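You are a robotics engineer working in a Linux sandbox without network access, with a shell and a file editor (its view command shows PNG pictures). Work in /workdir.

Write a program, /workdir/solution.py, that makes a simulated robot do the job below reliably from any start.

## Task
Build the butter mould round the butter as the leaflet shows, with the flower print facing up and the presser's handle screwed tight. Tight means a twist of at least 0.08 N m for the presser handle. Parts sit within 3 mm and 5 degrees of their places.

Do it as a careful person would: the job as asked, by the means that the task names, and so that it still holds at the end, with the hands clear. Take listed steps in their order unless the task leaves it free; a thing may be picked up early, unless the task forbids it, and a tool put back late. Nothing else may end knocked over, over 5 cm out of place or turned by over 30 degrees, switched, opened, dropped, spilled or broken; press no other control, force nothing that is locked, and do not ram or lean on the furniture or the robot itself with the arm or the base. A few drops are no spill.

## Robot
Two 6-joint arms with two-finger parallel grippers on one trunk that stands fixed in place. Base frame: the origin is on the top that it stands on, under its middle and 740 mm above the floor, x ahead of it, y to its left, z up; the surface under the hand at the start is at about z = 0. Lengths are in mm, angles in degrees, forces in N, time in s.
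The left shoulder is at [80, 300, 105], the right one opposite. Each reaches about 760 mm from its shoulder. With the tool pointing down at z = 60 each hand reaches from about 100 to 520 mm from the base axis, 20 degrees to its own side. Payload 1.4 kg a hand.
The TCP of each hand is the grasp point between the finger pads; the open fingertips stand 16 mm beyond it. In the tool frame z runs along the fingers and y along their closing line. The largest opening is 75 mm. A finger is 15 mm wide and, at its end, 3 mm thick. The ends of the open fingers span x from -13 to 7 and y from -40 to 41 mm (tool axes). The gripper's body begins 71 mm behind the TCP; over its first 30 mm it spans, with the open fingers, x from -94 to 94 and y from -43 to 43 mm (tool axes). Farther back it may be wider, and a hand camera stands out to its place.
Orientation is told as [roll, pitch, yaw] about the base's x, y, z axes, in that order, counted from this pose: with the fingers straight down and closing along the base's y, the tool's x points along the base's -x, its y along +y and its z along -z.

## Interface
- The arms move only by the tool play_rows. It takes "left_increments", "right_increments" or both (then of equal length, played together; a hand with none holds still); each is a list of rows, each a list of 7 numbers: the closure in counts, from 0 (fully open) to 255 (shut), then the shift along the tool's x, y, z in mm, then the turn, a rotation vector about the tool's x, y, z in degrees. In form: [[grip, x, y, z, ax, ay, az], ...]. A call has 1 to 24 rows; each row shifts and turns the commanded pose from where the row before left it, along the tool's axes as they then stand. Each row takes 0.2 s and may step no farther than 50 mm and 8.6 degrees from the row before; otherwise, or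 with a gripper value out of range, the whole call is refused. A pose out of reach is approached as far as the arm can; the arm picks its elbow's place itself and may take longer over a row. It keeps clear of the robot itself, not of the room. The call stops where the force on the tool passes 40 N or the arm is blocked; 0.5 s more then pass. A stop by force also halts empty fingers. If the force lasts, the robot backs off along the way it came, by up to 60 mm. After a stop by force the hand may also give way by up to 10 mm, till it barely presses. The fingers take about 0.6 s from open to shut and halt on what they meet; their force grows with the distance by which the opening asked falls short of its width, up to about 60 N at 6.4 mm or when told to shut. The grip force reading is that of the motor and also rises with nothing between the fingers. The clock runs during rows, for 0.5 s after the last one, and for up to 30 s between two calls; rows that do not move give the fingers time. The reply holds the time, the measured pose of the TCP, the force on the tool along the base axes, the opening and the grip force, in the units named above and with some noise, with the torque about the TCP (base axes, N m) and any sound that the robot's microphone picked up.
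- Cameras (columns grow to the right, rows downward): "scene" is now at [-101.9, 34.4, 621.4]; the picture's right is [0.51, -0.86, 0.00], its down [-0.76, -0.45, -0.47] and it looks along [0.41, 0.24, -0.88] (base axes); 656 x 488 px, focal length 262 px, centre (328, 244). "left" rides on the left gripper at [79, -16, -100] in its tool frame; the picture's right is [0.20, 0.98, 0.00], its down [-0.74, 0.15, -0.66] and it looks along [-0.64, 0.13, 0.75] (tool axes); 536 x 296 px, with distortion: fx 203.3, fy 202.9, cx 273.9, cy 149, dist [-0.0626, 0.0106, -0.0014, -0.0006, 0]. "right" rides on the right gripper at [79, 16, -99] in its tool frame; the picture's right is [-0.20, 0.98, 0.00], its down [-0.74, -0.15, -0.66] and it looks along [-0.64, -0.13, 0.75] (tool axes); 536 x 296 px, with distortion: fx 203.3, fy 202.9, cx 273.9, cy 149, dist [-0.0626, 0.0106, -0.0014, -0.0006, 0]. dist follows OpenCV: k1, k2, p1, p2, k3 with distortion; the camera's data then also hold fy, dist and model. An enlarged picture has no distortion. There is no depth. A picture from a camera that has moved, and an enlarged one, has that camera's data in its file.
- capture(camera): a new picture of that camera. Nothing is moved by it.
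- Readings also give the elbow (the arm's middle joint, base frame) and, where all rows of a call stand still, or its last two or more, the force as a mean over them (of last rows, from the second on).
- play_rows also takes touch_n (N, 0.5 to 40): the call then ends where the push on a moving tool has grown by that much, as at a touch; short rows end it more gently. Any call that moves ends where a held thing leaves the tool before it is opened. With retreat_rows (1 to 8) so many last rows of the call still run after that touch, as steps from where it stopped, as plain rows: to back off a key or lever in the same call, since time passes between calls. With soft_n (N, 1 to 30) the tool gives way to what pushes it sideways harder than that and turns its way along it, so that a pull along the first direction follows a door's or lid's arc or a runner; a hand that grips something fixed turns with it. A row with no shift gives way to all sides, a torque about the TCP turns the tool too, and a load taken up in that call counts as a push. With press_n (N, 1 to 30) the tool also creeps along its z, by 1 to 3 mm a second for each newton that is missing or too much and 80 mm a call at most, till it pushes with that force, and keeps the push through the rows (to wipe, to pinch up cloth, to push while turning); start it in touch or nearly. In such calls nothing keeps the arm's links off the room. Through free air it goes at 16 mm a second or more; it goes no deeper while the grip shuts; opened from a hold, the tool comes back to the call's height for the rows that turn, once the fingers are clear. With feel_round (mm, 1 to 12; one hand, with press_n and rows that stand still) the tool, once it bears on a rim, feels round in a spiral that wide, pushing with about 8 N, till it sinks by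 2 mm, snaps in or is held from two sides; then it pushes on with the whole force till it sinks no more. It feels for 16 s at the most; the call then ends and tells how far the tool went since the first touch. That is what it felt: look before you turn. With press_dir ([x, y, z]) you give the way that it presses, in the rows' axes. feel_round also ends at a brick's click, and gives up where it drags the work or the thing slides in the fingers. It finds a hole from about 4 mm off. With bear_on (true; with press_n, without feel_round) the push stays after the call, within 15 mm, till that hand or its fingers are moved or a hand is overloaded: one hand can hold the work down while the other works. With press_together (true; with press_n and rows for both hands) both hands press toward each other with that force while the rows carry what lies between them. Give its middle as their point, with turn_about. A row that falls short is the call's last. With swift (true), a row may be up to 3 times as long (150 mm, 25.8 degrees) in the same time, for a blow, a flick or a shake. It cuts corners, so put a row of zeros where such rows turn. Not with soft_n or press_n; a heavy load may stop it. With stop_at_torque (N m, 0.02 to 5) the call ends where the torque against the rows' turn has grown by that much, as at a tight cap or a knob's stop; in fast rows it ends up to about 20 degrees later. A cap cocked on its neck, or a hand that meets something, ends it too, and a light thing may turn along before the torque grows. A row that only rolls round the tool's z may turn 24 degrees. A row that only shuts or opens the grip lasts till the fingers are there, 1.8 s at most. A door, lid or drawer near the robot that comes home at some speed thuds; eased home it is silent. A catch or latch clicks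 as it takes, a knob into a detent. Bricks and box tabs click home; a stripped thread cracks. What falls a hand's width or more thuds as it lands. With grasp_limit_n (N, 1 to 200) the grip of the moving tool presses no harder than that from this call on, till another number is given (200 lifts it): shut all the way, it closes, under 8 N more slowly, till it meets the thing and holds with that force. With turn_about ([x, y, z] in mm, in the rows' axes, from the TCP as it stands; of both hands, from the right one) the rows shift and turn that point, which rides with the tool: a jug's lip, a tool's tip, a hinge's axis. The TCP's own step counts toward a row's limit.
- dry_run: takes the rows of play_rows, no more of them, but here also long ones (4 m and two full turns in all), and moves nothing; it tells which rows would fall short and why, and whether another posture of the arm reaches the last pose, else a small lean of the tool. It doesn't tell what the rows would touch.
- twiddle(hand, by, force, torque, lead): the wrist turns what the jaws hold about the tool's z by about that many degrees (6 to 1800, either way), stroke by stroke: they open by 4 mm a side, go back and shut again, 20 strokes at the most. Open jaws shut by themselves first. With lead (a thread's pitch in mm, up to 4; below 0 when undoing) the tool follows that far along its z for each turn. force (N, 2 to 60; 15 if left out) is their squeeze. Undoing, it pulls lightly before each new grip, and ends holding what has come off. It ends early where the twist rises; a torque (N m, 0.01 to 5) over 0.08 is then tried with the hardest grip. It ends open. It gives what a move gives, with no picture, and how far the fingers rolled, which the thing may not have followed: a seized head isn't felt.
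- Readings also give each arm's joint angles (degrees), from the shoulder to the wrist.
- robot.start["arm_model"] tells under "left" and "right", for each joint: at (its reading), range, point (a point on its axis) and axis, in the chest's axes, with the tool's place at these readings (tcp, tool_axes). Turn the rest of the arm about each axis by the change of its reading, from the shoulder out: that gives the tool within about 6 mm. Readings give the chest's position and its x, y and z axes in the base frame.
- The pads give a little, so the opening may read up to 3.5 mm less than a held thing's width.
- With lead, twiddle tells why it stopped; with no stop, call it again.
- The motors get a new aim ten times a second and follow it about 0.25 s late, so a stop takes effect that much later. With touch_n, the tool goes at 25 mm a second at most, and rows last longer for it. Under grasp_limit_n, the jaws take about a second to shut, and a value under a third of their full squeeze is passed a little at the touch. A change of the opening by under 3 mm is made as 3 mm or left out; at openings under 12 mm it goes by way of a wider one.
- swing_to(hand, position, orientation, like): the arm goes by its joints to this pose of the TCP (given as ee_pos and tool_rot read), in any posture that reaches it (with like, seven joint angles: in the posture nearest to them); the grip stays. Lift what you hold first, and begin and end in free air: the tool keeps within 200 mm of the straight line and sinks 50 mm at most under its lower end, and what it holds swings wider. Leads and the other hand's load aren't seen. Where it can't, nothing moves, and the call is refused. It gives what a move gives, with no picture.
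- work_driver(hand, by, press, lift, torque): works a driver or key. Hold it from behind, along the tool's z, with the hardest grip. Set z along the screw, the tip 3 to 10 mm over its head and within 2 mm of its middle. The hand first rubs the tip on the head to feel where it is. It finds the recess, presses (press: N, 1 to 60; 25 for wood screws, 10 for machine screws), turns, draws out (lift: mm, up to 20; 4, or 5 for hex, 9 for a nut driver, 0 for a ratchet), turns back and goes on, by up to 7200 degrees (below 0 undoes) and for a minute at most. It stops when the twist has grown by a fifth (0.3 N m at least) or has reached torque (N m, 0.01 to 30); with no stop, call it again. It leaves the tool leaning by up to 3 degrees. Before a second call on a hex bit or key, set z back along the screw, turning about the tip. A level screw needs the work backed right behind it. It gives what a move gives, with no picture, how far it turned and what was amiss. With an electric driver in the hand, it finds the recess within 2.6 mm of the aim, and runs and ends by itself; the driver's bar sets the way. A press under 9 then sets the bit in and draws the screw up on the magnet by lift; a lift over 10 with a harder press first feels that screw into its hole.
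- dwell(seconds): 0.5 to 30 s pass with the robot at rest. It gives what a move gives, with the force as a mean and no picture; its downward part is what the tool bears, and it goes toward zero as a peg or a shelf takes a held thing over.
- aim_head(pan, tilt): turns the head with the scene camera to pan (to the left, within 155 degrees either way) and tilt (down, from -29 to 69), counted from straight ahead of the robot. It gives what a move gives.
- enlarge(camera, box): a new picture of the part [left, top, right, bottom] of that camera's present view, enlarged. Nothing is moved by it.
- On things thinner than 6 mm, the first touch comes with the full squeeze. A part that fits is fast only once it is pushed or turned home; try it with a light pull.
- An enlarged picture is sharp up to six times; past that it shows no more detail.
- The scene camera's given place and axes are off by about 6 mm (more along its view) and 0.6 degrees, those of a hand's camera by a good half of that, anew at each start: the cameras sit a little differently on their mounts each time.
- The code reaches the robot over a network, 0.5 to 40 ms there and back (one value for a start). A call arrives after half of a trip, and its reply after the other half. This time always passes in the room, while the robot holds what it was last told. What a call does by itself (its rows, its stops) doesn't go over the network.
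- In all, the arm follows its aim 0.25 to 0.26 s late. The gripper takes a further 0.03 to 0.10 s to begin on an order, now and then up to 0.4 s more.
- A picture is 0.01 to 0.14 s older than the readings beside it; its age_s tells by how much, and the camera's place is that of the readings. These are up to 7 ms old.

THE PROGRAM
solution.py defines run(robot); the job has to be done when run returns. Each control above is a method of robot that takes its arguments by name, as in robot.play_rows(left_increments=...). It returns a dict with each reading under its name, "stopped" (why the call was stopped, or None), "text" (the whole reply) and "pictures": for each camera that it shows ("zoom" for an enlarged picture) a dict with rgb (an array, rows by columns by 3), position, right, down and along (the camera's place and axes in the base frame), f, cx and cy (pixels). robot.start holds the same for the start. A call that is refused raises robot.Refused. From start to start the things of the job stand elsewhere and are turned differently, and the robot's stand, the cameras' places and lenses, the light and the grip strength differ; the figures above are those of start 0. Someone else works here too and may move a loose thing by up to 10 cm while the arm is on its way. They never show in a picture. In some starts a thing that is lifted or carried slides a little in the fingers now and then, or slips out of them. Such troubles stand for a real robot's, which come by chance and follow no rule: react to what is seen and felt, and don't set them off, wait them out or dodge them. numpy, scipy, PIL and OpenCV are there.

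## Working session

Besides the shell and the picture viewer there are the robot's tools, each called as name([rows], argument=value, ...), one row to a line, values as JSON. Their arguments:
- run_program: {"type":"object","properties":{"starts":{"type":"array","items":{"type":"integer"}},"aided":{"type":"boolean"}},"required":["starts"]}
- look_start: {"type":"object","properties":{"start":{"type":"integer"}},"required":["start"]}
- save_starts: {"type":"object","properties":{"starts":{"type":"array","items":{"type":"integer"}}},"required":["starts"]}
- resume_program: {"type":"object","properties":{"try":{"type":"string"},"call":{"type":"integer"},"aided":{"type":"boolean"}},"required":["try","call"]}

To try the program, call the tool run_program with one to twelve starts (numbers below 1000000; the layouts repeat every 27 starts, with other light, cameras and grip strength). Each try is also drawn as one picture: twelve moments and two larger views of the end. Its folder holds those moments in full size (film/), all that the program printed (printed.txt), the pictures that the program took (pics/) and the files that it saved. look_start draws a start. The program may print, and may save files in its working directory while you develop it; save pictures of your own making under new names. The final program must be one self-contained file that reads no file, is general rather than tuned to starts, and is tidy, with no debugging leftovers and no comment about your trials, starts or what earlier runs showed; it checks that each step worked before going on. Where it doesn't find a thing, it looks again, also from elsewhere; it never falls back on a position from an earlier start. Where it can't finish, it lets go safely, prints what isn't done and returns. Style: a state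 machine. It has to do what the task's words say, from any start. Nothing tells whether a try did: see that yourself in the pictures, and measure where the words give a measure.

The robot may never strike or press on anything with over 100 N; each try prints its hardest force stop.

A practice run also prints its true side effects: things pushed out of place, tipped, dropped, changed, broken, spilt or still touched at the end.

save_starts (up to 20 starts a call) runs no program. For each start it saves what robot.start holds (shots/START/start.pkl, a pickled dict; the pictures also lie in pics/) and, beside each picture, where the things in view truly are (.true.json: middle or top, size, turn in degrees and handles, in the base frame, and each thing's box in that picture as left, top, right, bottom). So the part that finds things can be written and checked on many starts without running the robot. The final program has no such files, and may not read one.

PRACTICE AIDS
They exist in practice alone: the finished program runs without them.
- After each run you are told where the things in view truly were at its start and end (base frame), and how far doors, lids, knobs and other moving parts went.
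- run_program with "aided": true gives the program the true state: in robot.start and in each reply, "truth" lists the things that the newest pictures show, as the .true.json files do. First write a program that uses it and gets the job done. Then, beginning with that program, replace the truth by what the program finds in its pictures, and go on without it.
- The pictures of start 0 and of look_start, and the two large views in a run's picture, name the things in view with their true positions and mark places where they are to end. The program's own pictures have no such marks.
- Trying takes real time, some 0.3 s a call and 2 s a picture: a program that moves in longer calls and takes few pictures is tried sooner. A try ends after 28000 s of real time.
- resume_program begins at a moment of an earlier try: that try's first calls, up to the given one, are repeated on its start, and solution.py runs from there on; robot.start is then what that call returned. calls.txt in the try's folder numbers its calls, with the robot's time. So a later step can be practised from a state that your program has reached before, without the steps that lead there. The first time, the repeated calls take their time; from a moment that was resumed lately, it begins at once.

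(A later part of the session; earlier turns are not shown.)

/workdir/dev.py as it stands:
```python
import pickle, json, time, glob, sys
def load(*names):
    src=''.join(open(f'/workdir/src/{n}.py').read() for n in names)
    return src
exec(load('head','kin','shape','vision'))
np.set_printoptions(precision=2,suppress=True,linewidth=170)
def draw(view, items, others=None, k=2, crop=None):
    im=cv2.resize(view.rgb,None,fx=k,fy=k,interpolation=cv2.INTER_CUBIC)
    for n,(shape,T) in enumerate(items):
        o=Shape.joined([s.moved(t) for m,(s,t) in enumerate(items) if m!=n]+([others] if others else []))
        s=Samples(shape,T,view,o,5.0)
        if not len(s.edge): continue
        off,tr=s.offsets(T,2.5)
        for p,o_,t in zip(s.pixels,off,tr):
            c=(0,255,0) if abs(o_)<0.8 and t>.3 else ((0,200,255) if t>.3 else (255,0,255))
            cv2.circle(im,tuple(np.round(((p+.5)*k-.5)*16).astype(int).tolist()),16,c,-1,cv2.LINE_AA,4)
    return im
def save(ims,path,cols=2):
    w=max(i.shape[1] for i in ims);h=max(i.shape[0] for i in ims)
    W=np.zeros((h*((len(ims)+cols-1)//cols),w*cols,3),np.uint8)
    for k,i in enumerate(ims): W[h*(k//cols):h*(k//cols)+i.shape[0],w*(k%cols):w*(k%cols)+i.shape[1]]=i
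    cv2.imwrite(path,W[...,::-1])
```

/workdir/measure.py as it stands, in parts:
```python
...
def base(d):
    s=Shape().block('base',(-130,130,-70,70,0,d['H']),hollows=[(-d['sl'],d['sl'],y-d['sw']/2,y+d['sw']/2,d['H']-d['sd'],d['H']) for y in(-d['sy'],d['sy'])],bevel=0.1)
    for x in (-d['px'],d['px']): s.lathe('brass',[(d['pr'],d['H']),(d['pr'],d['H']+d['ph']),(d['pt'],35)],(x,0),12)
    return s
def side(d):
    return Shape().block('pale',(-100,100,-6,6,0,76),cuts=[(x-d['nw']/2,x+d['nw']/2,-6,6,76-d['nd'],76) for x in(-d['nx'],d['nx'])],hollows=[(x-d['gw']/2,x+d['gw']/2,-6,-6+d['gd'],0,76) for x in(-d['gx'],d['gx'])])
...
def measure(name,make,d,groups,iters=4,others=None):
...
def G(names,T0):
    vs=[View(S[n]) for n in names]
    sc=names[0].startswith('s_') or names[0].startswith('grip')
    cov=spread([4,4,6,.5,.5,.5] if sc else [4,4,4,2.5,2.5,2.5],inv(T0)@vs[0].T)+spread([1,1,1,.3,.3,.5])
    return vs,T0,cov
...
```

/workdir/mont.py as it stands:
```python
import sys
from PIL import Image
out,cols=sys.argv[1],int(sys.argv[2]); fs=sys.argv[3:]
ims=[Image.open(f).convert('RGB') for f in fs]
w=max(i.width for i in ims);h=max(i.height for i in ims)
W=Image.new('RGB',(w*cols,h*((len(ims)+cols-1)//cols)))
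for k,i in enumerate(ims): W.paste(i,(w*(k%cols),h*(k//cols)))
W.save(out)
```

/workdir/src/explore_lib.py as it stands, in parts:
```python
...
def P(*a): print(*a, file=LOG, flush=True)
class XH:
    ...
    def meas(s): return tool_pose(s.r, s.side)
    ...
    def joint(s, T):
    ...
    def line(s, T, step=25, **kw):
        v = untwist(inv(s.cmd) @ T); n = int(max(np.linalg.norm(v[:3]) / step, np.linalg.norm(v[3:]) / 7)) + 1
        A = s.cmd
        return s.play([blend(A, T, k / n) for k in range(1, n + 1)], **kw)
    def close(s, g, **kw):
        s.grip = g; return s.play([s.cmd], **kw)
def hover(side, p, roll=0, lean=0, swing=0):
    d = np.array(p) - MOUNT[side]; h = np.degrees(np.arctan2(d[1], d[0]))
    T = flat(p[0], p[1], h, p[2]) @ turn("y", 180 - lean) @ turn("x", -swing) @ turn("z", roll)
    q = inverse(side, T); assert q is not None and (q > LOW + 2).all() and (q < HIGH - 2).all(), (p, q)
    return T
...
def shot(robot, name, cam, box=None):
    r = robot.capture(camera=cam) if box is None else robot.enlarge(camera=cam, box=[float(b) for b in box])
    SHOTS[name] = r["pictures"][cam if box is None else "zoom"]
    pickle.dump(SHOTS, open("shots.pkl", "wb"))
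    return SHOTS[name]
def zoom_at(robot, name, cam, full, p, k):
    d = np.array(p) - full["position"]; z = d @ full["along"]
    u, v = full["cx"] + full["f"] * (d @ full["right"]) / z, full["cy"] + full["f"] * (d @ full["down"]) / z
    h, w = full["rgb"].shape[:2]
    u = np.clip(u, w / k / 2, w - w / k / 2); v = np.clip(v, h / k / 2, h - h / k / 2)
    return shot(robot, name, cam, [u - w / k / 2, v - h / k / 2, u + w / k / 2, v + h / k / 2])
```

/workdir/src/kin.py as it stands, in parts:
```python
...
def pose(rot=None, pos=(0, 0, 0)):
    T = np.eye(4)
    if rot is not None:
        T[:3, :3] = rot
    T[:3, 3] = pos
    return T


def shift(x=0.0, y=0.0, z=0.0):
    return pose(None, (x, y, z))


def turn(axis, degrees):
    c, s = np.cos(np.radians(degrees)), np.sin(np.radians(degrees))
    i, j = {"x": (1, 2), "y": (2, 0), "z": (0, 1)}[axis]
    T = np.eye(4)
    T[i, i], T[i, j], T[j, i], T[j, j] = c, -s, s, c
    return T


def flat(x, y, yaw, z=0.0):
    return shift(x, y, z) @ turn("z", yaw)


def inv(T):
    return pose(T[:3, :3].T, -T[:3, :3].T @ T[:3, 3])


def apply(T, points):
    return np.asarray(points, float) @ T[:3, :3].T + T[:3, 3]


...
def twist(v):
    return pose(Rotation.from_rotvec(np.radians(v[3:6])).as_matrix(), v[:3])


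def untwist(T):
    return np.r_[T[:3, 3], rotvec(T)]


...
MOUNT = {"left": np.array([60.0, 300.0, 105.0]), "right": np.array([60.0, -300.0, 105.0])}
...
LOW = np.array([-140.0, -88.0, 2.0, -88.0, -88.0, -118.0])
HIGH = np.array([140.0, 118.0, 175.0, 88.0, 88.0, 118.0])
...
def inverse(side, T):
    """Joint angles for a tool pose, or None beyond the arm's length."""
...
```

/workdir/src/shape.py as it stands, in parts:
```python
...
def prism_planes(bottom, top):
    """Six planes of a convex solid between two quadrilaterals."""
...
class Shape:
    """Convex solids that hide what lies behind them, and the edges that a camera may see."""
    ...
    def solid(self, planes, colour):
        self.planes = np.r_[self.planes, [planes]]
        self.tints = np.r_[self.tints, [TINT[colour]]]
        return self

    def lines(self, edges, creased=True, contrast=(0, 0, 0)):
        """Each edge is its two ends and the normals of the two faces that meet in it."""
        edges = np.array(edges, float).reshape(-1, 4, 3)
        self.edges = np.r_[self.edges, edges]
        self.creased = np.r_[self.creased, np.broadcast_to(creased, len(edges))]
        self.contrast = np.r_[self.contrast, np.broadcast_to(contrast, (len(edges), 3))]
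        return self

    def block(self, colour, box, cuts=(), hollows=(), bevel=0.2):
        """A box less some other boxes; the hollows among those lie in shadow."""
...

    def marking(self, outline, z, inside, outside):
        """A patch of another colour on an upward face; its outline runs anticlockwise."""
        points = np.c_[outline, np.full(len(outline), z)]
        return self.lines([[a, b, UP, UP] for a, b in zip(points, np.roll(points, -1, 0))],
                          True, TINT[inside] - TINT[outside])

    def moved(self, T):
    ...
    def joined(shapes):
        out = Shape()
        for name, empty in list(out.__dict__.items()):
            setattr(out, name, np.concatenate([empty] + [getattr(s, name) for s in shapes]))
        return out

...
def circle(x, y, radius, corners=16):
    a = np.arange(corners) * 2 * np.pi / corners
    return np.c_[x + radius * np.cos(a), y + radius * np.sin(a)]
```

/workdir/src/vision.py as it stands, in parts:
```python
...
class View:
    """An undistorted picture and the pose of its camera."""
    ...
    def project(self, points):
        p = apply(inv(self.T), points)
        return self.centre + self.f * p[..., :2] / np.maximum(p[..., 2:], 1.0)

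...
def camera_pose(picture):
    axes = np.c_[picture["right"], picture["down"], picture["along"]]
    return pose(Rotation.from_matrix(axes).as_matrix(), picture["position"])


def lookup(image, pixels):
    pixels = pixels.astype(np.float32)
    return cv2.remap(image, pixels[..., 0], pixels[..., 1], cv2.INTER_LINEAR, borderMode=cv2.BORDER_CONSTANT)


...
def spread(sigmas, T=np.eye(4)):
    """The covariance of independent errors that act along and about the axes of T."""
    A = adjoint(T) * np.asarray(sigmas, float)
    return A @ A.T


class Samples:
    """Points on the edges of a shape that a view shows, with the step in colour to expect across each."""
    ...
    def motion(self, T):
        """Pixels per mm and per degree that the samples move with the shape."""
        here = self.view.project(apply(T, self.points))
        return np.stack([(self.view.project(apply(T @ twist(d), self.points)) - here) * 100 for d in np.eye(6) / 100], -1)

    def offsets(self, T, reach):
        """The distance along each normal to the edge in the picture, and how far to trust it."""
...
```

View /workdir/tmp/a.png

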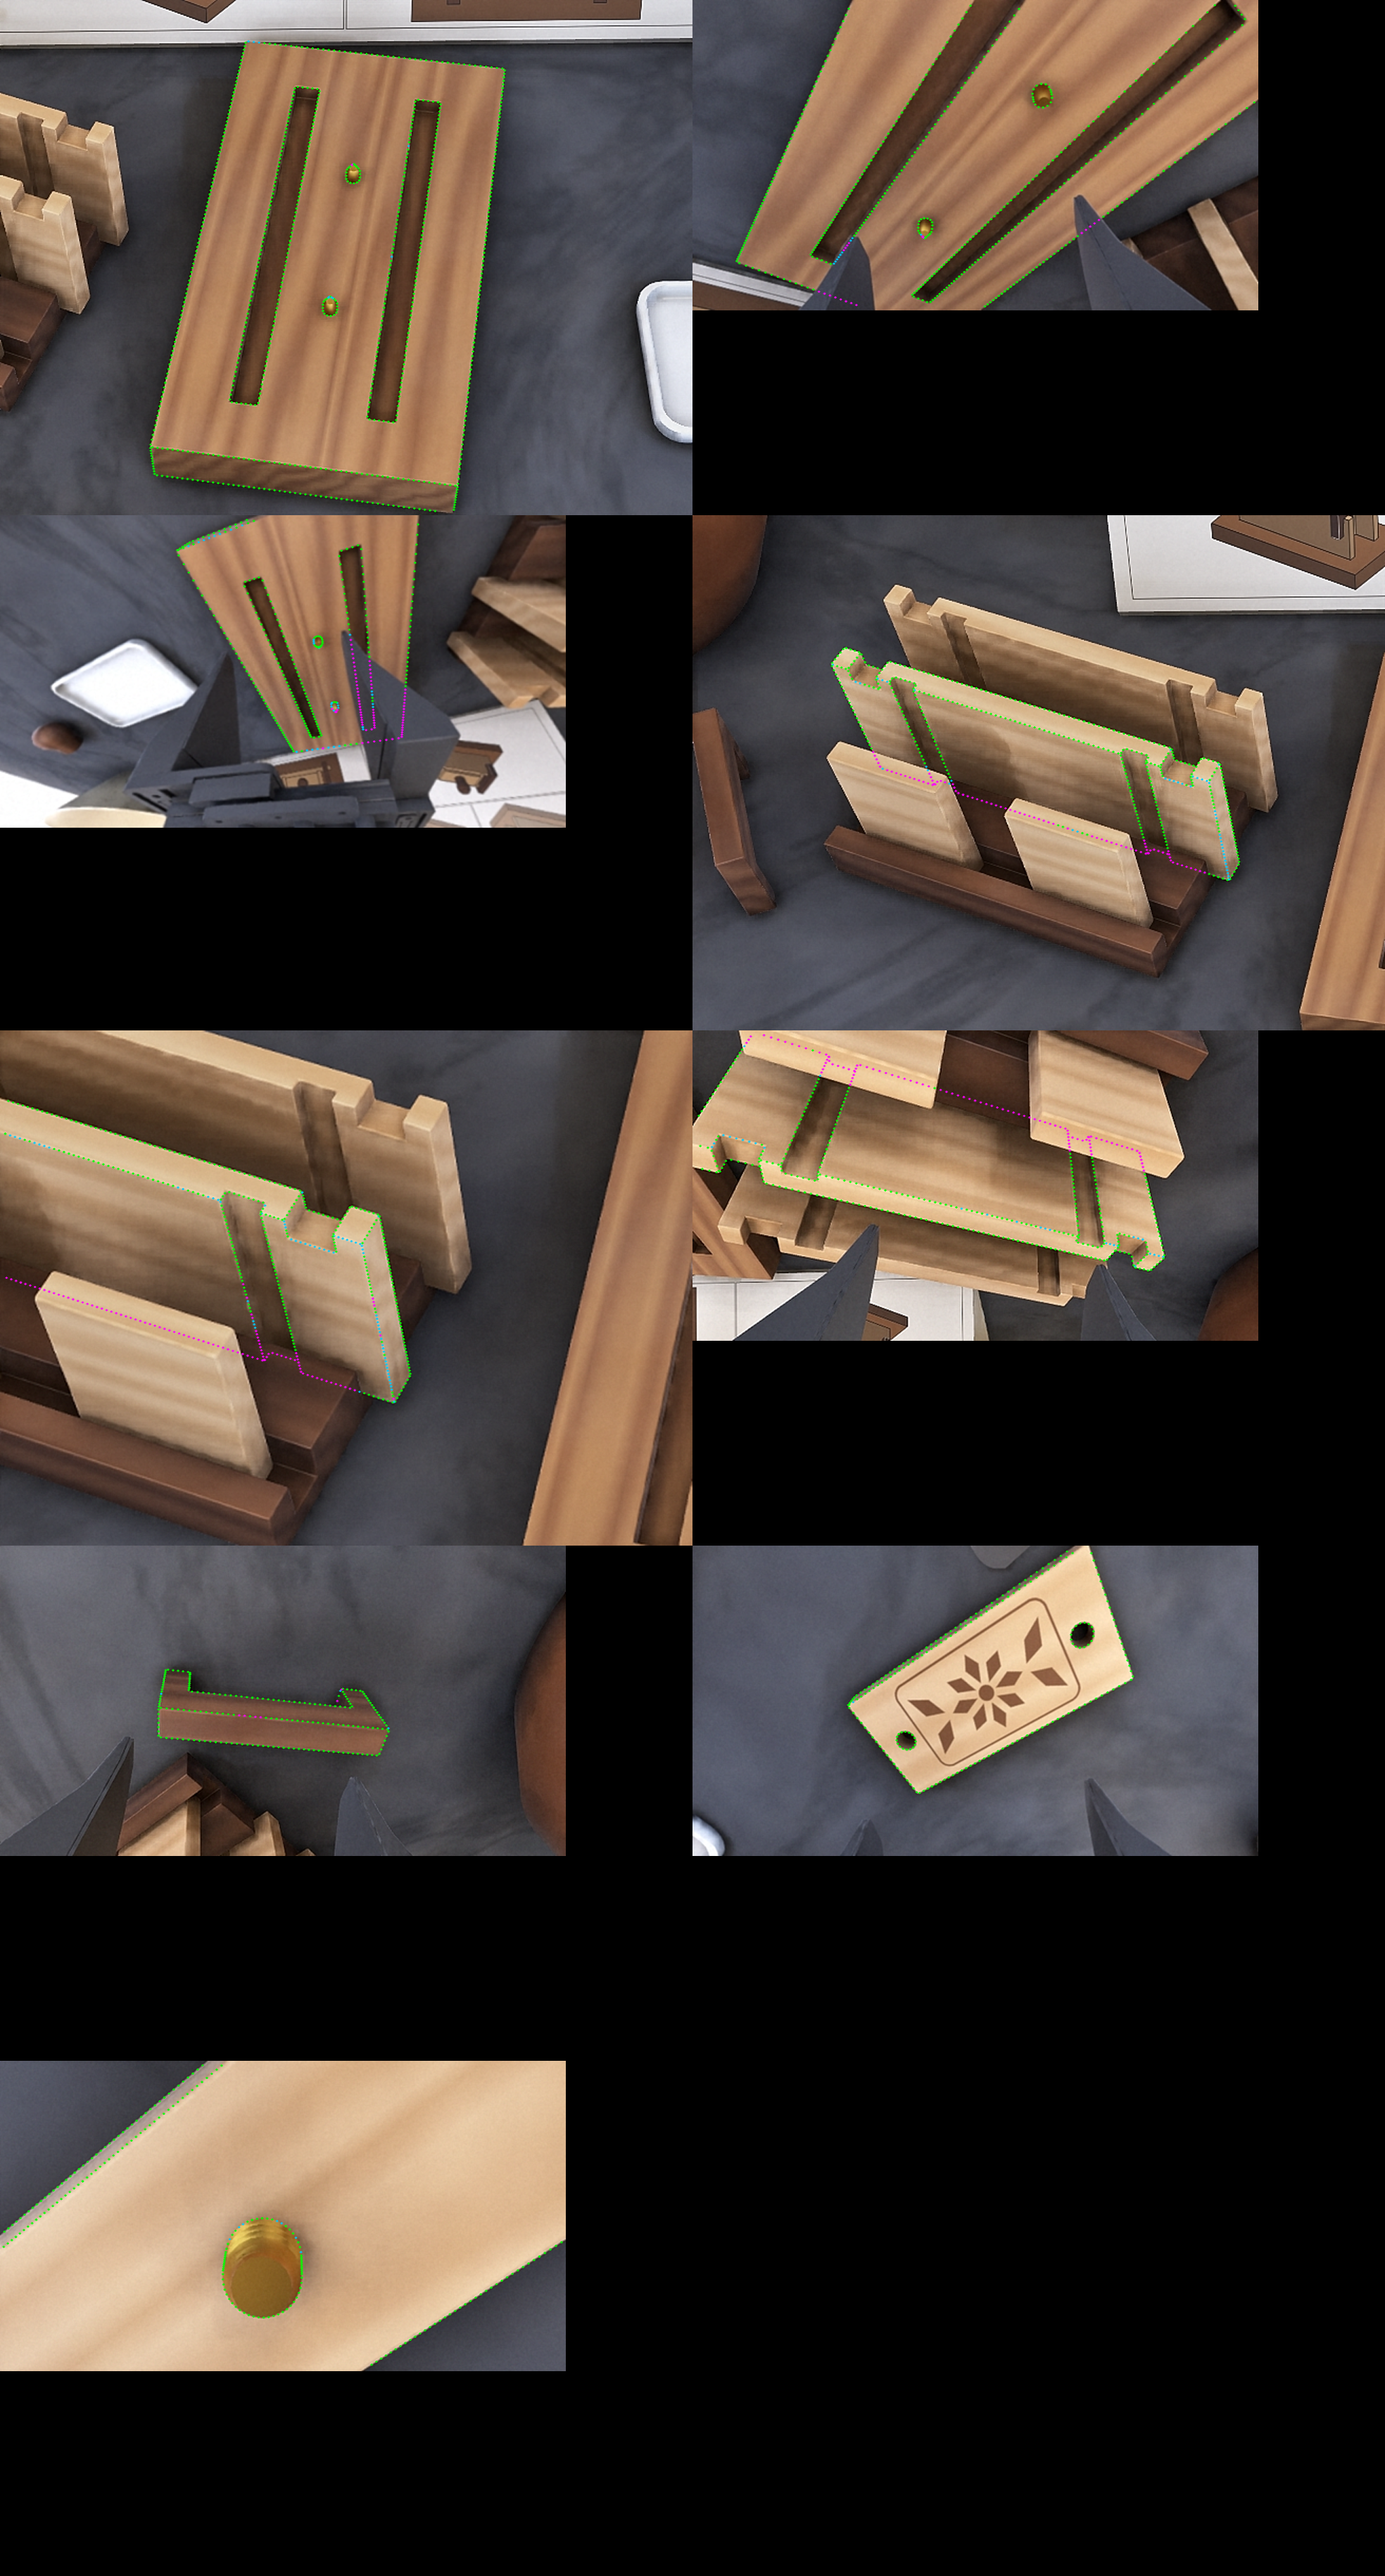

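```bash
cd /workdir
cat > src/x2.py <<'E'
def run(robot):
    L, R = XH(robot, "left"), XH(robot, "right")
    sc = shot(robot, "scene0", "scene")
    R.joint(hover("right", (380, -250, 250), lean=45))
    p = np.array([300, 0, 330.]); v = sc["position"] - p; v /= np.linalg.norm(v)
    z = np.array([0.2, 1, 0.]); z -= v * (z @ v); z /= np.linalg.norm(z)
    for name, T in (("side", pose(np.c_[np.cross(v, z), v, z], p)), ("side2", pose(np.c_[np.cross(-v, z), -v, z], p)), ("front", pose(np.c_[v, np.cross(z, v), z], p)), ("back", pose(np.c_[-v, np.cross(z, -v), z], p))):
        q = inverse("right", T)
        if q is None or (q < LOW + 2).any() or (q > HIGH - 2).any(): P(name, "no", q); continue
        R.joint(T)
        robot.aim_head(pan=-10, tilt=40)
        sc = shot(robot, "scene_" + name, "scene")
        zoom_at(robot, name, "scene", sc, apply(T, [-20, 0, -100]), 2.4)["tool"] = R.meas()
        zoom_at(robot, name + "_z", "scene", sc, apply(T, [-10, 0, -30]), 5)["tool"] = R.meas()
    R.joint(hover("right", (420, -200, 330), lean=70))
    L.joint(hover("left", (420, 200, 330), lean=70))
    for H in (R, L):
        for g in (0, 85, 170, 215, 255):
            H.close(g); H.close(g)
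            for n, box in (("", None), ("z", [140, 60, 408, 207])):
                s = shot(robot, f"{H.side}{g}{n}", H.side, box); s["tool"] = H.meas(); s["opening"] = H.r[H.side + "_opening"]
            P(g, H.r[H.side + "_opening"], H.r[H.side + "_finger_force"])
        H.close(0)
    L.joint(hover("left", (300, 450, 150), lean=20))
    R.joint(hover("right", (330, -200, 150), lean=20))
    rng = np.random.default_rng(0)
    for H in (R, L):
        n = 0
        while n < 14:
            p = np.array([398, -45, 0]) + rng.uniform([-90, -60, 110], [30, 60, 170])
            try: T = hover(H.side, p, roll=rng.uniform(-100, 100), lean=rng.uniform(0, 30), swing=rng.uniform(-25, 25))
            except AssertionError: continue
            if H is L and p[1] > -20: continue
            H.joint(T); s = shot(robot, f"cal_{H.side}{n}", H.side); s["tool"] = H.meas(); s["cmd"] = H.cmd
            if n >= 12:
                for k, d in enumerate([(0,0,-6),(0,0,6),(6,0,0),(-6,0,0),(0,6,0),(0,-6,0)]):
                    H.line(shift(*d) @ H.cmd); s = shot(robot, f"cal_{H.side}{n}_{k}", H.side); s["tool"] = H.meas(); s["cmd"] = H.cmd
            n += 1
        H.joint(hover(H.side, (330, MOUNT[H.side][1] * 1.2, 160), lean=20))
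    shot(robot, "scene1", "scene")
E
cat src/kin.py src/explore_lib.py src/x2.py > solution.py
cat > fake.py <<'E'
import os; os.chdir('/workdir/tmp')
exec(open('../solution.py').read())
import pickle
class Fake:
    start=pickle.load(open('../shots/3/start.pkl','rb'))
    def play_rows(s,**k): return s.start
    def aim_head(s,**k): return s.start
    def capture(s,camera): return s.start
    def enlarge(s,camera,box): return {'pictures':{'zoom':s.start['pictures'][camera]}}
run(Fake()); print('ok'); print(open('log.txt').read()[:600])
E
python3 fake.py
```

```text
ok
side2 no [  34.74  -18.37  142.69  -43.44   50.99 -135.34]
front no [ 27.15  -6.55 132.35 -46.8   58.47 136.96]
0 75.0 0.1
85 75.0 0.1
170 75.0 0.1
215 75.0 0.1
255 75.0 0.1
0 75.0 0.1
85 75.0 0.1
170 75.0 0.1
215 75.0 0.1
255 75.0 0.1
```

run_program(starts=[3])

```text
start 3: the program ran to its end; ended at 150 s after 165 calls; force stops 0; side effects: none; picture: runs/007_start3/film.png
truly, at the start (base frame, mm): butter mould base middle [398.0, -45.0, 18.0], turned -11.0 degrees; flower print plate middle [119.0, -172.0, 6.0], turned 173.0 degrees; chilled butter block middle [194.0, 60.0, 24.0], turned 63.0 degrees; grooved side board middle [461.0, 156.0, 46.0], turned -114.0 degrees; end board middle [358.0, 150.0, 42.0], turned -24.0 degrees; clamping yoke middle [418.0, 333.0, 21.0], turned -71.0 degrees; grooved side board middle [419.0, 175.0, 46.0], turned -114.0 degrees; end board middle [396.0, 236.0, 42.0], turned -24.0 degrees; presser plate middle [160.0, -415.0, 15.0], turned 62.0 degrees; presser handle middle [348.0, -429.0, 17.0], turned -117.0 degrees; butter saucer middle [333.0, -264.0, 6.0], turned -91.0 degrees; board rack middle [419.0, 175.0, 11.0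], turned -114.0 degrees; cream crock middle [606.0, 449.0, 97.0], turned -91.0 degrees; milk setting bowl middle [573.0, -500.0, 42.0], turned -91.0 degrees; leaflet middle [655.0, -58.0, 133.0], turned -92.0 degrees
truly, at the end (base frame, mm): butter mould base middle [398.0, -45.0, 18.0], turned -11.0 degrees; flower print plate middle [119.0, -172.0, 6.0], turned 173.0 degrees; chilled butter block middle [194.0, 60.0, 24.0], turned 63.0 degrees; grooved side board middle [461.0, 156.0, 46.0], turned -114.0 degrees; end board middle [358.0, 150.0, 42.0], turned -24.0 degrees; clamping yoke middle [418.0, 333.0, 21.0], turned -71.0 degrees; grooved side board middle [419.0, 175.0, 46.0], turned -114.0 degrees; end board middle [396.0, 236.0, 42.0], turned -24.0 degrees; clamping yoke middle [191.0, 431.0, 21.0], turned 107.0 degrees; presser plate middle [160.0, -415.0, 15.0], turned 62.0 degrees; presser handle middle [348.0, -429.0, 17.0], turned -117.0 degrees; butter saucer middle [333.0, -264.0, 6.0], turned -91.0 degrees; board rack middle [419.0, 175.0, 11.0], turned -114.0 degrees; cream crock middle [606.0, 449.0, 97.0], turned -91.0 degrees; milk setting bowl middle [573.0, -500.0, 42.0], turned -91.0 degrees; leaflet middle [655.0, -58.0, 133.0], turned -92.0 degrees
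```

```bash
cd /workdir; cat runs/007_start3/log.txt; cat > tmp/g.py <<'E'
exec(open('dev.py').read())
S=pickle.load(open('runs/007_start3/shots.pkl','rb'))
ims=[]
for n,axes in (('side',(0,2)),('back',(1,2))):
    v=View(S[n]); T=S[n]['tool']
    k=3
    a=np.arange(-130,130,1/k); z=np.arange(-260,40,1/k)
    A,Z=np.meshgrid(a,z)
    P=np.zeros(A.shape+(3,)); P[...,axes[0]]=A; P[...,2]=Z
    if n=='back': P[...,0]=-35
    im=lookup(v.rgb,v.project(apply(T,P)))
    im=(255*(im/255.)**0.6).astype(np.uint8).copy()
    for t in range(-120,130,20):
        cv2.line(im,((t+130)*k,0),((t+130)*k,12),(255,0,0),1); cv2.putText(im,str(t),((t+130)*k-12,24),0,.4,(255,0,0))
        for u in range(-240,40,20): cv2.circle(im,((t+130)*k,(u+260)*k),1,(255,0,0),-1)
    for u in range(-240,40,20): cv2.putText(im,str(u),(0,(u+260)*k+4),0,.4,(255,0,0))
    ims.append(im)
save(ims,'tmp/a.png',2)
save([(255*(S[n]['rgb']/255.)**.7).astype(np.uint8) for n in ('right0','right170','right255','right0z','right170z','right255z')],'tmp/b.png',3)
E
python3 tmp/g.py
```

```text
side2 no [  34.74  -18.37  142.69  -43.44   50.99 -135.34]
front no [ 27.15  -6.55 132.35 -46.8   58.47 136.96]
0 75.0 0.1
85 50.0 0.2
170 25.1 0.1
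215 12.0 0.0
255 0.0 40.7
0 75.0 0.0
85 50.0 0.1
170 25.1 0.1
215 12.0 0.1
255 0.0 40.5
```

View /workdir/tmp/a.png

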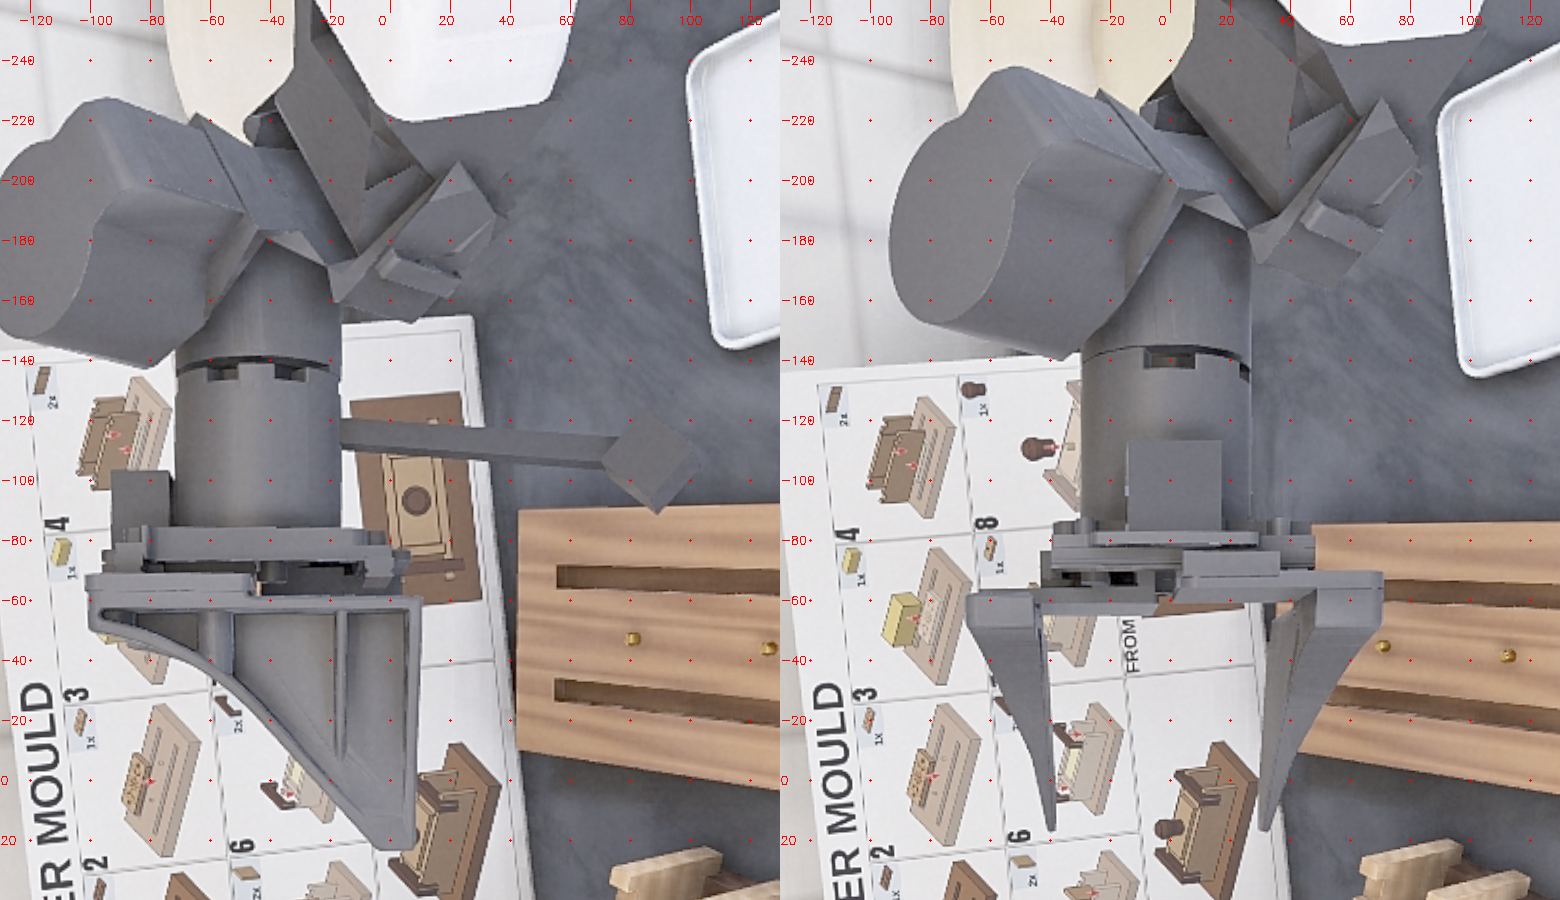

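View /workdir/tmp/b.png

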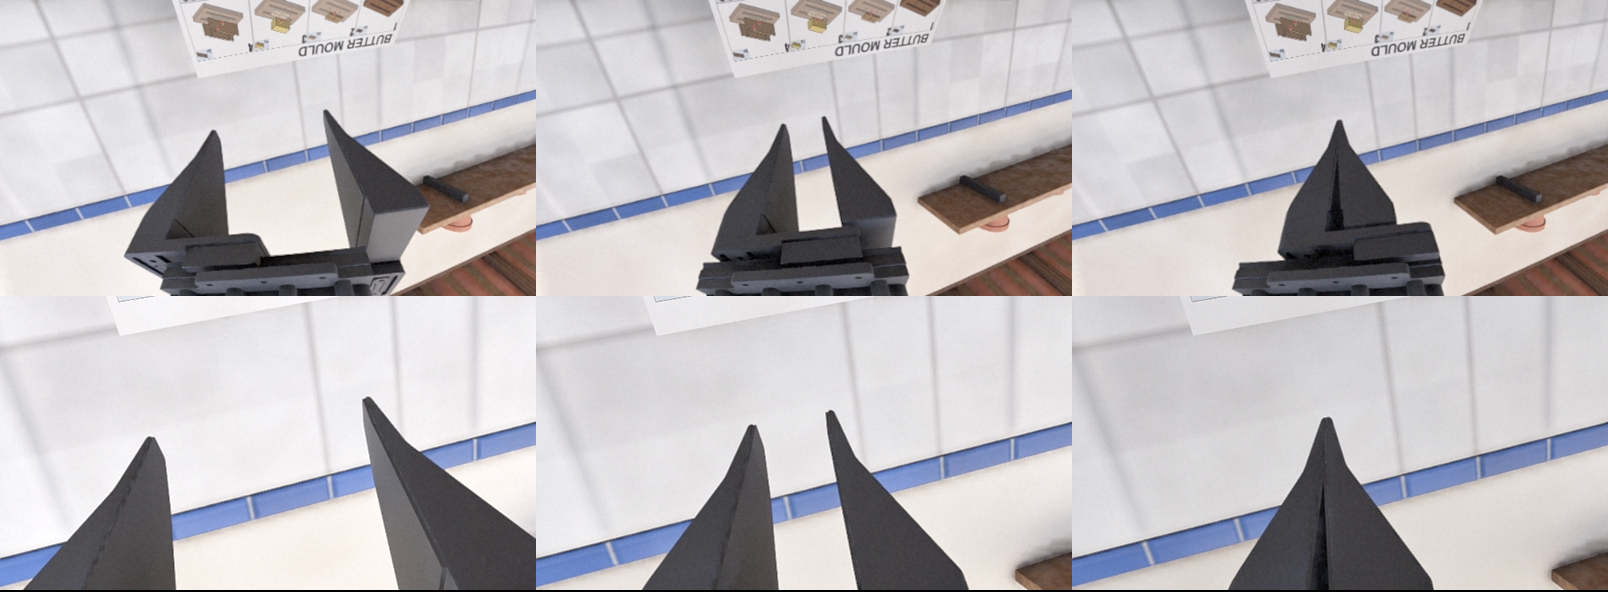

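```bash
cd /workdir
python3 - <<'E'
s=open('src/shape.py').read()
s=s.replace('''    def marking(self''','''    def prism(self, colour, bottom, top, outlined=True):
        """A convex solid between two quadrilaterals, of which only the flanks' outline is looked for."""
        planes = prism_planes(bottom, top)
        if outlined:
            self.lines([[bottom[i], top[i], planes[2 + i, :3], planes[2 + (i - 1) % 4, :3]] for i in range(4)], False)
        return self.solid(planes, colour)

    def marking(self''')
open('src/shape.py','w').write(s)
E
cat > tmp/m2.py <<'E'
exec(open('measure.py').read().split("if __name__")[0])
ims=[]
def rack(d):
    return Shape().block('dark',(-90,90,-66,66,0,22),cuts=[(-90,90,y-d['w']/2,y+d['w']/2,8,22) for y in(-46,0,46)])
def ends(d):
    s=Shape()
    for x in(-d['x'],d['x']): s.block('pale',(x-d['w']/2,x+d['w']/2,-46-d['t']/2,-46+d['t']/2,8,76))
    sd=dict(nx=83,nw=15,nd=8,gx=61.3,gw=12.4,gd=3.8)
    return Shape.joined([s,rack(dict(w=d['rw'])),side(sd).moved(shift(0,0,8)),side(sd).moved(shift(0,46,8))])
T=flat(419,175,-114)
ims+=measure('ends',ends,dict(x=47,w=58,t=11.4,rw=14),[G(['s_rack','s_rackA','s_yoke'],T),G(['rack_z2'],T),G(['rack2_z2'],T),G(['rack3_z2'],T)],6)[1:4:2]
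def hpose(x,y,yaw): return flat(x,y,yaw,17)@turn('y',82)@shift(z=-25.5)
T=hpose(348,-429,180-8)
gs=[G([n],T) for n in ('handle_z4','handle2_z4','handle3_z4','s_handle')]
gs=[(v,t,c+spread([1,1,1,6,.1,.1],shift(z=25))) for v,t,c in gs]
ims+=measure('handle',handle,dict(r0=13,r1=13,z1=17,r2=16.5,z2=29,z3=38,r4=16,z4=46,r5=11),gs,6)[:3]
S7=pickle.load(open('runs/007_start3/shots.pkl','rb'))
save([cv2.resize(i,None,fx=.6,fy=.6) for i in ims],'tmp/a.png',3)
# slot depth: far end wall
v=View(S['s_base']); f=fit(base(dict(H=25,sl=100.5,sw=13,sd=10,sy=32,px=42,pr=3.5,ph=5.5,pt=1.8)),*G(['s_base'],flat(398,-45,-11))[1:],[v])
for n,x,g in (('s_base',100.5,['s_base']),('base_z2',100.5,['base','base_z2'])):
    vs,T0,c=G(g,flat(398,-45,-11)); f=fit(base(dict(H=25,sl=100.5,sw=13,sd=10,sy=32,px=42,pr=3.5,ph=5.5,pt=1.8)),T0,c,vs); v=vs[-1]
    z=np.arange(27,5,-1.)
    for y in (-32,32):
        P=np.stack(np.broadcast_arrays(x,y+np.arange(-2,2.1,.5)[None],z[:,None]),-1)
        print(n,lookup(v.colour,v.project(apply(f.T,P))).mean(1)[:,0].round())
print(z)
# fingers
def fingers(d,op):
    s=Shape()
    for sg in(-1,1):
        def sec(z,x0,x1,t,r=0,tb=None): return [[x0,sg*(op/2+r),z],[x1,sg*(op/2+r),z],[x1,sg*(op/2+t),z],[x0,sg*(op/2+(t if tb is None else tb)),z]]
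        a,b,c=sec(d['za'],d['xa0'],d['xa1'],d['ta']),sec(d['zb'],d['xb0'],6.5,d['tb']),sec(-56,d['xc0'],d['xc1'],d['tc'],d['r'])
        s.prism('hand',a,b).prism('hand',b,c)
        e=prism_planes(a,b)
        s.lines([[a[1],a[2],[0,0,1],e[3,:3]]],False)
    return s
from scipy.optimize import least_squares
d=dict(za=16,xa0=-4,xa1=6.5,ta=2.5,zb=-4,xb0=-20,tb=5.5,xc0=-72,xc1=6.5,tc=25,r=1.5)
keys=list(d); d0=dict(d); Ts={'left':np.eye(4),'right':np.eye(4)}
V={sd:[(View(S7[f'{sd}{g}{z}'],inv(S7[f'{sd}{g}{z}']['tool'])@camera_pose(S7[f'{sd}{g}{z}'])),S7[f'{sd}{g}{z}']['opening']) for g in(0,85,170) for z in('','z')] for sd in Ts}
C={}
for sd in Ts:
    C[sd]=spread([2,2,2,.3,.3,.3],V[sd][0][0].T); Ts[sd]=fit(fingers(d,75),np.eye(4),C[sd],[V[sd][0][0]]).T
    print(V[sd][0][0].T[:3].tolist())
for reach in (8,6,4,3,3,2.5,2.5):
    n=len(keys)+12; A=np.zeros((n,n)); b=np.zeros(n)
    for k,key in enumerate(keys): w=100 if key in('za','xa1') else 1/9; A[k,k]+=w; b[k]+=(d0[key]-d[key])*w
    for g,sd in enumerate(Ts):
        sl=slice(len(keys)+6*g,len(keys)+6*g+6); K=np.linalg.inv(C[sd]); A[sl,sl]+=K; b[sl]-=K@untwist(Ts[sd])
        for v,op in V[sd]:
            sh=fingers(d,op); s=Samples(sh,Ts[sd],v,Shape(),4.0); off,tr=s.offsets(Ts[sd],reach)
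            tr=tr*(s.points[:,2]>-35)
            J=np.zeros((len(off),n)); J[:,sl]=(s.motion(Ts[sd])*s.normals[:,:,None]).sum(1)
            e=sh.edges[s.edge]; t=np.linalg.norm(s.points-e[:,0],axis=1)/np.linalg.norm(e[:,1]-e[:,0],axis=1)
            for k,key in enumerate(keys):
                e2=fingers({**d,key:d[key]+.01},op).edges[s.edge]; p=e2[:,0]+(e2[:,1]-e2[:,0])*t[:,None]
                J[:,k]=((v.project(apply(Ts[sd],p))-s.pixels)*s.normals).sum(1)*100
            w=s.weight*tr/(1+(off/(reach*.5))**2)**2; A+=J.T@(w[:,None]*J); b+=J.T@(w*off)
    x=np.linalg.solve(A,b)
    for k,key in enumerate(keys): d[key]+=x[k]
    for g,sd in enumerate(Ts): Ts[sd]=Ts[sd]@twist(x[len(keys)+6*g:][:6])
print({k:round(float(v),2) for k,v in d.items()},[untwist(t) for t in Ts.values()])
save([draw(V[sd][k][0],[(fingers(d,V[sd][k][1]),Ts[sd])],k=1) for sd in Ts for k in(0,1,5)],'tmp/b.png',3)
pickle.dump(Ts,open('tmp/mount3.pkl','wb'))
E
python3 tmp/m2.py; python3 mont.py tmp/c.png 1 tmp/a.png tmp/b.png
```

```text
ends x=46.94(0.03) w=58.16(0.06) t=11.37(0.04) rw=13.75(0.07)
   cam err [-0.18 -1.31 -6.03 -0.67  0.1   0.23] sup 0.73
   cam err [ 2.15  2.31 -1.94  0.75  1.47  1.84] sup 0.79
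   cam err [ 4.91 -3.86  0.54 -1.92 -0.01  1.06] sup 0.67
   cam err [ 3.01  5.75 -3.78  2.51 -0.07  0.53] sup 0.72
handle r0=13.70(0.07) r1=14.15(0.07) z1=17.83(0.35) r2=18.09(0.08) z2=31.54(0.33) z3=40.79(0.30) r4=15.93(0.28) z4=45.07(0.43) r5=11.17(0.18)
   cam err [-33.18   4.51  -3.05   1.45  14.03 -13.22] sup 0.58
   cam err [-27.92  -4.84  -5.26  -1.74  14.05 -12.7 ] sup 0.56
   cam err [-18.25  10.65   1.17   1.85   9.67 -15.4 ] sup 0.50
   cam err [202.35  92.29 -69.62   0.58 -12.36 -14.57] sup 0.59
s_base [121. 133.  86.  55.  57.  53.  48.  43.  41.  44.  58.  42.  48.  47.  52.  57.  61.  63.  65.  68.  67.  67.]
s_base [120. 138. 103.  65.  67.  63.  55.  48.  43.  43.  59.  40.  42.  43.  45.  51.  54.  55.  57.  59.  60.  59.]
base_z2 [111. 115.  99.  58.  50.  42.  36.  31.  27.  27.  30.  25.  26.  29.  33.  36.  40.  43.  42.  41.  40.  39.]
base_z2 [111. 114.  75.  43.  41.  37.  32.  27.  28.  31.  41.  55.  70.  85. 101. 112. 122. 127. 126. 121. 118. 117.]
[27. 26. 25. 24. 23. 22. 21. 20. 19. 18. 17. 16. 15. 14. 13. 12. 11. 10.  9.  8.  7.  6.]
[[0.20225652737777475, -0.7375852766241084, -0.6442517030170896, 79.5777612962616], [0.979331705876732, 0.15320719375264932, 0.13204910316623913, -17.36258761551312], [0.0013065212027775466, -0.6576439123794692, 0.7533278021635544, -98.29806945392592]]
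[[-0.20289468161035054, -0.7379983232567573, -0.643577674445322, 78.43715040776681], [0.9792005607231911, -0.15284921033923246, -0.13342931004116312, 16.516974064546673], [0.00010026775275746465, -0.6572637170640774, 0.7536606638119636, -98.52321048189843]]
{'za': 16.01, 'xa0': -5.98, 'xa1': 6.52, 'ta': 2.74, 'zb': -9.83, 'xb0': -25.34, 'tb': 7.32, 'xc0': -73.6, 'xc1': 7.18, 'tc': 25.99, 'r': 4.89} [array([-0.8 , -3.36,  0.84,  0.2 ,  0.07,  0.24]), array([-0.98, -3.09,  1.22,  0.18,  0.3 , -0.19])]
```

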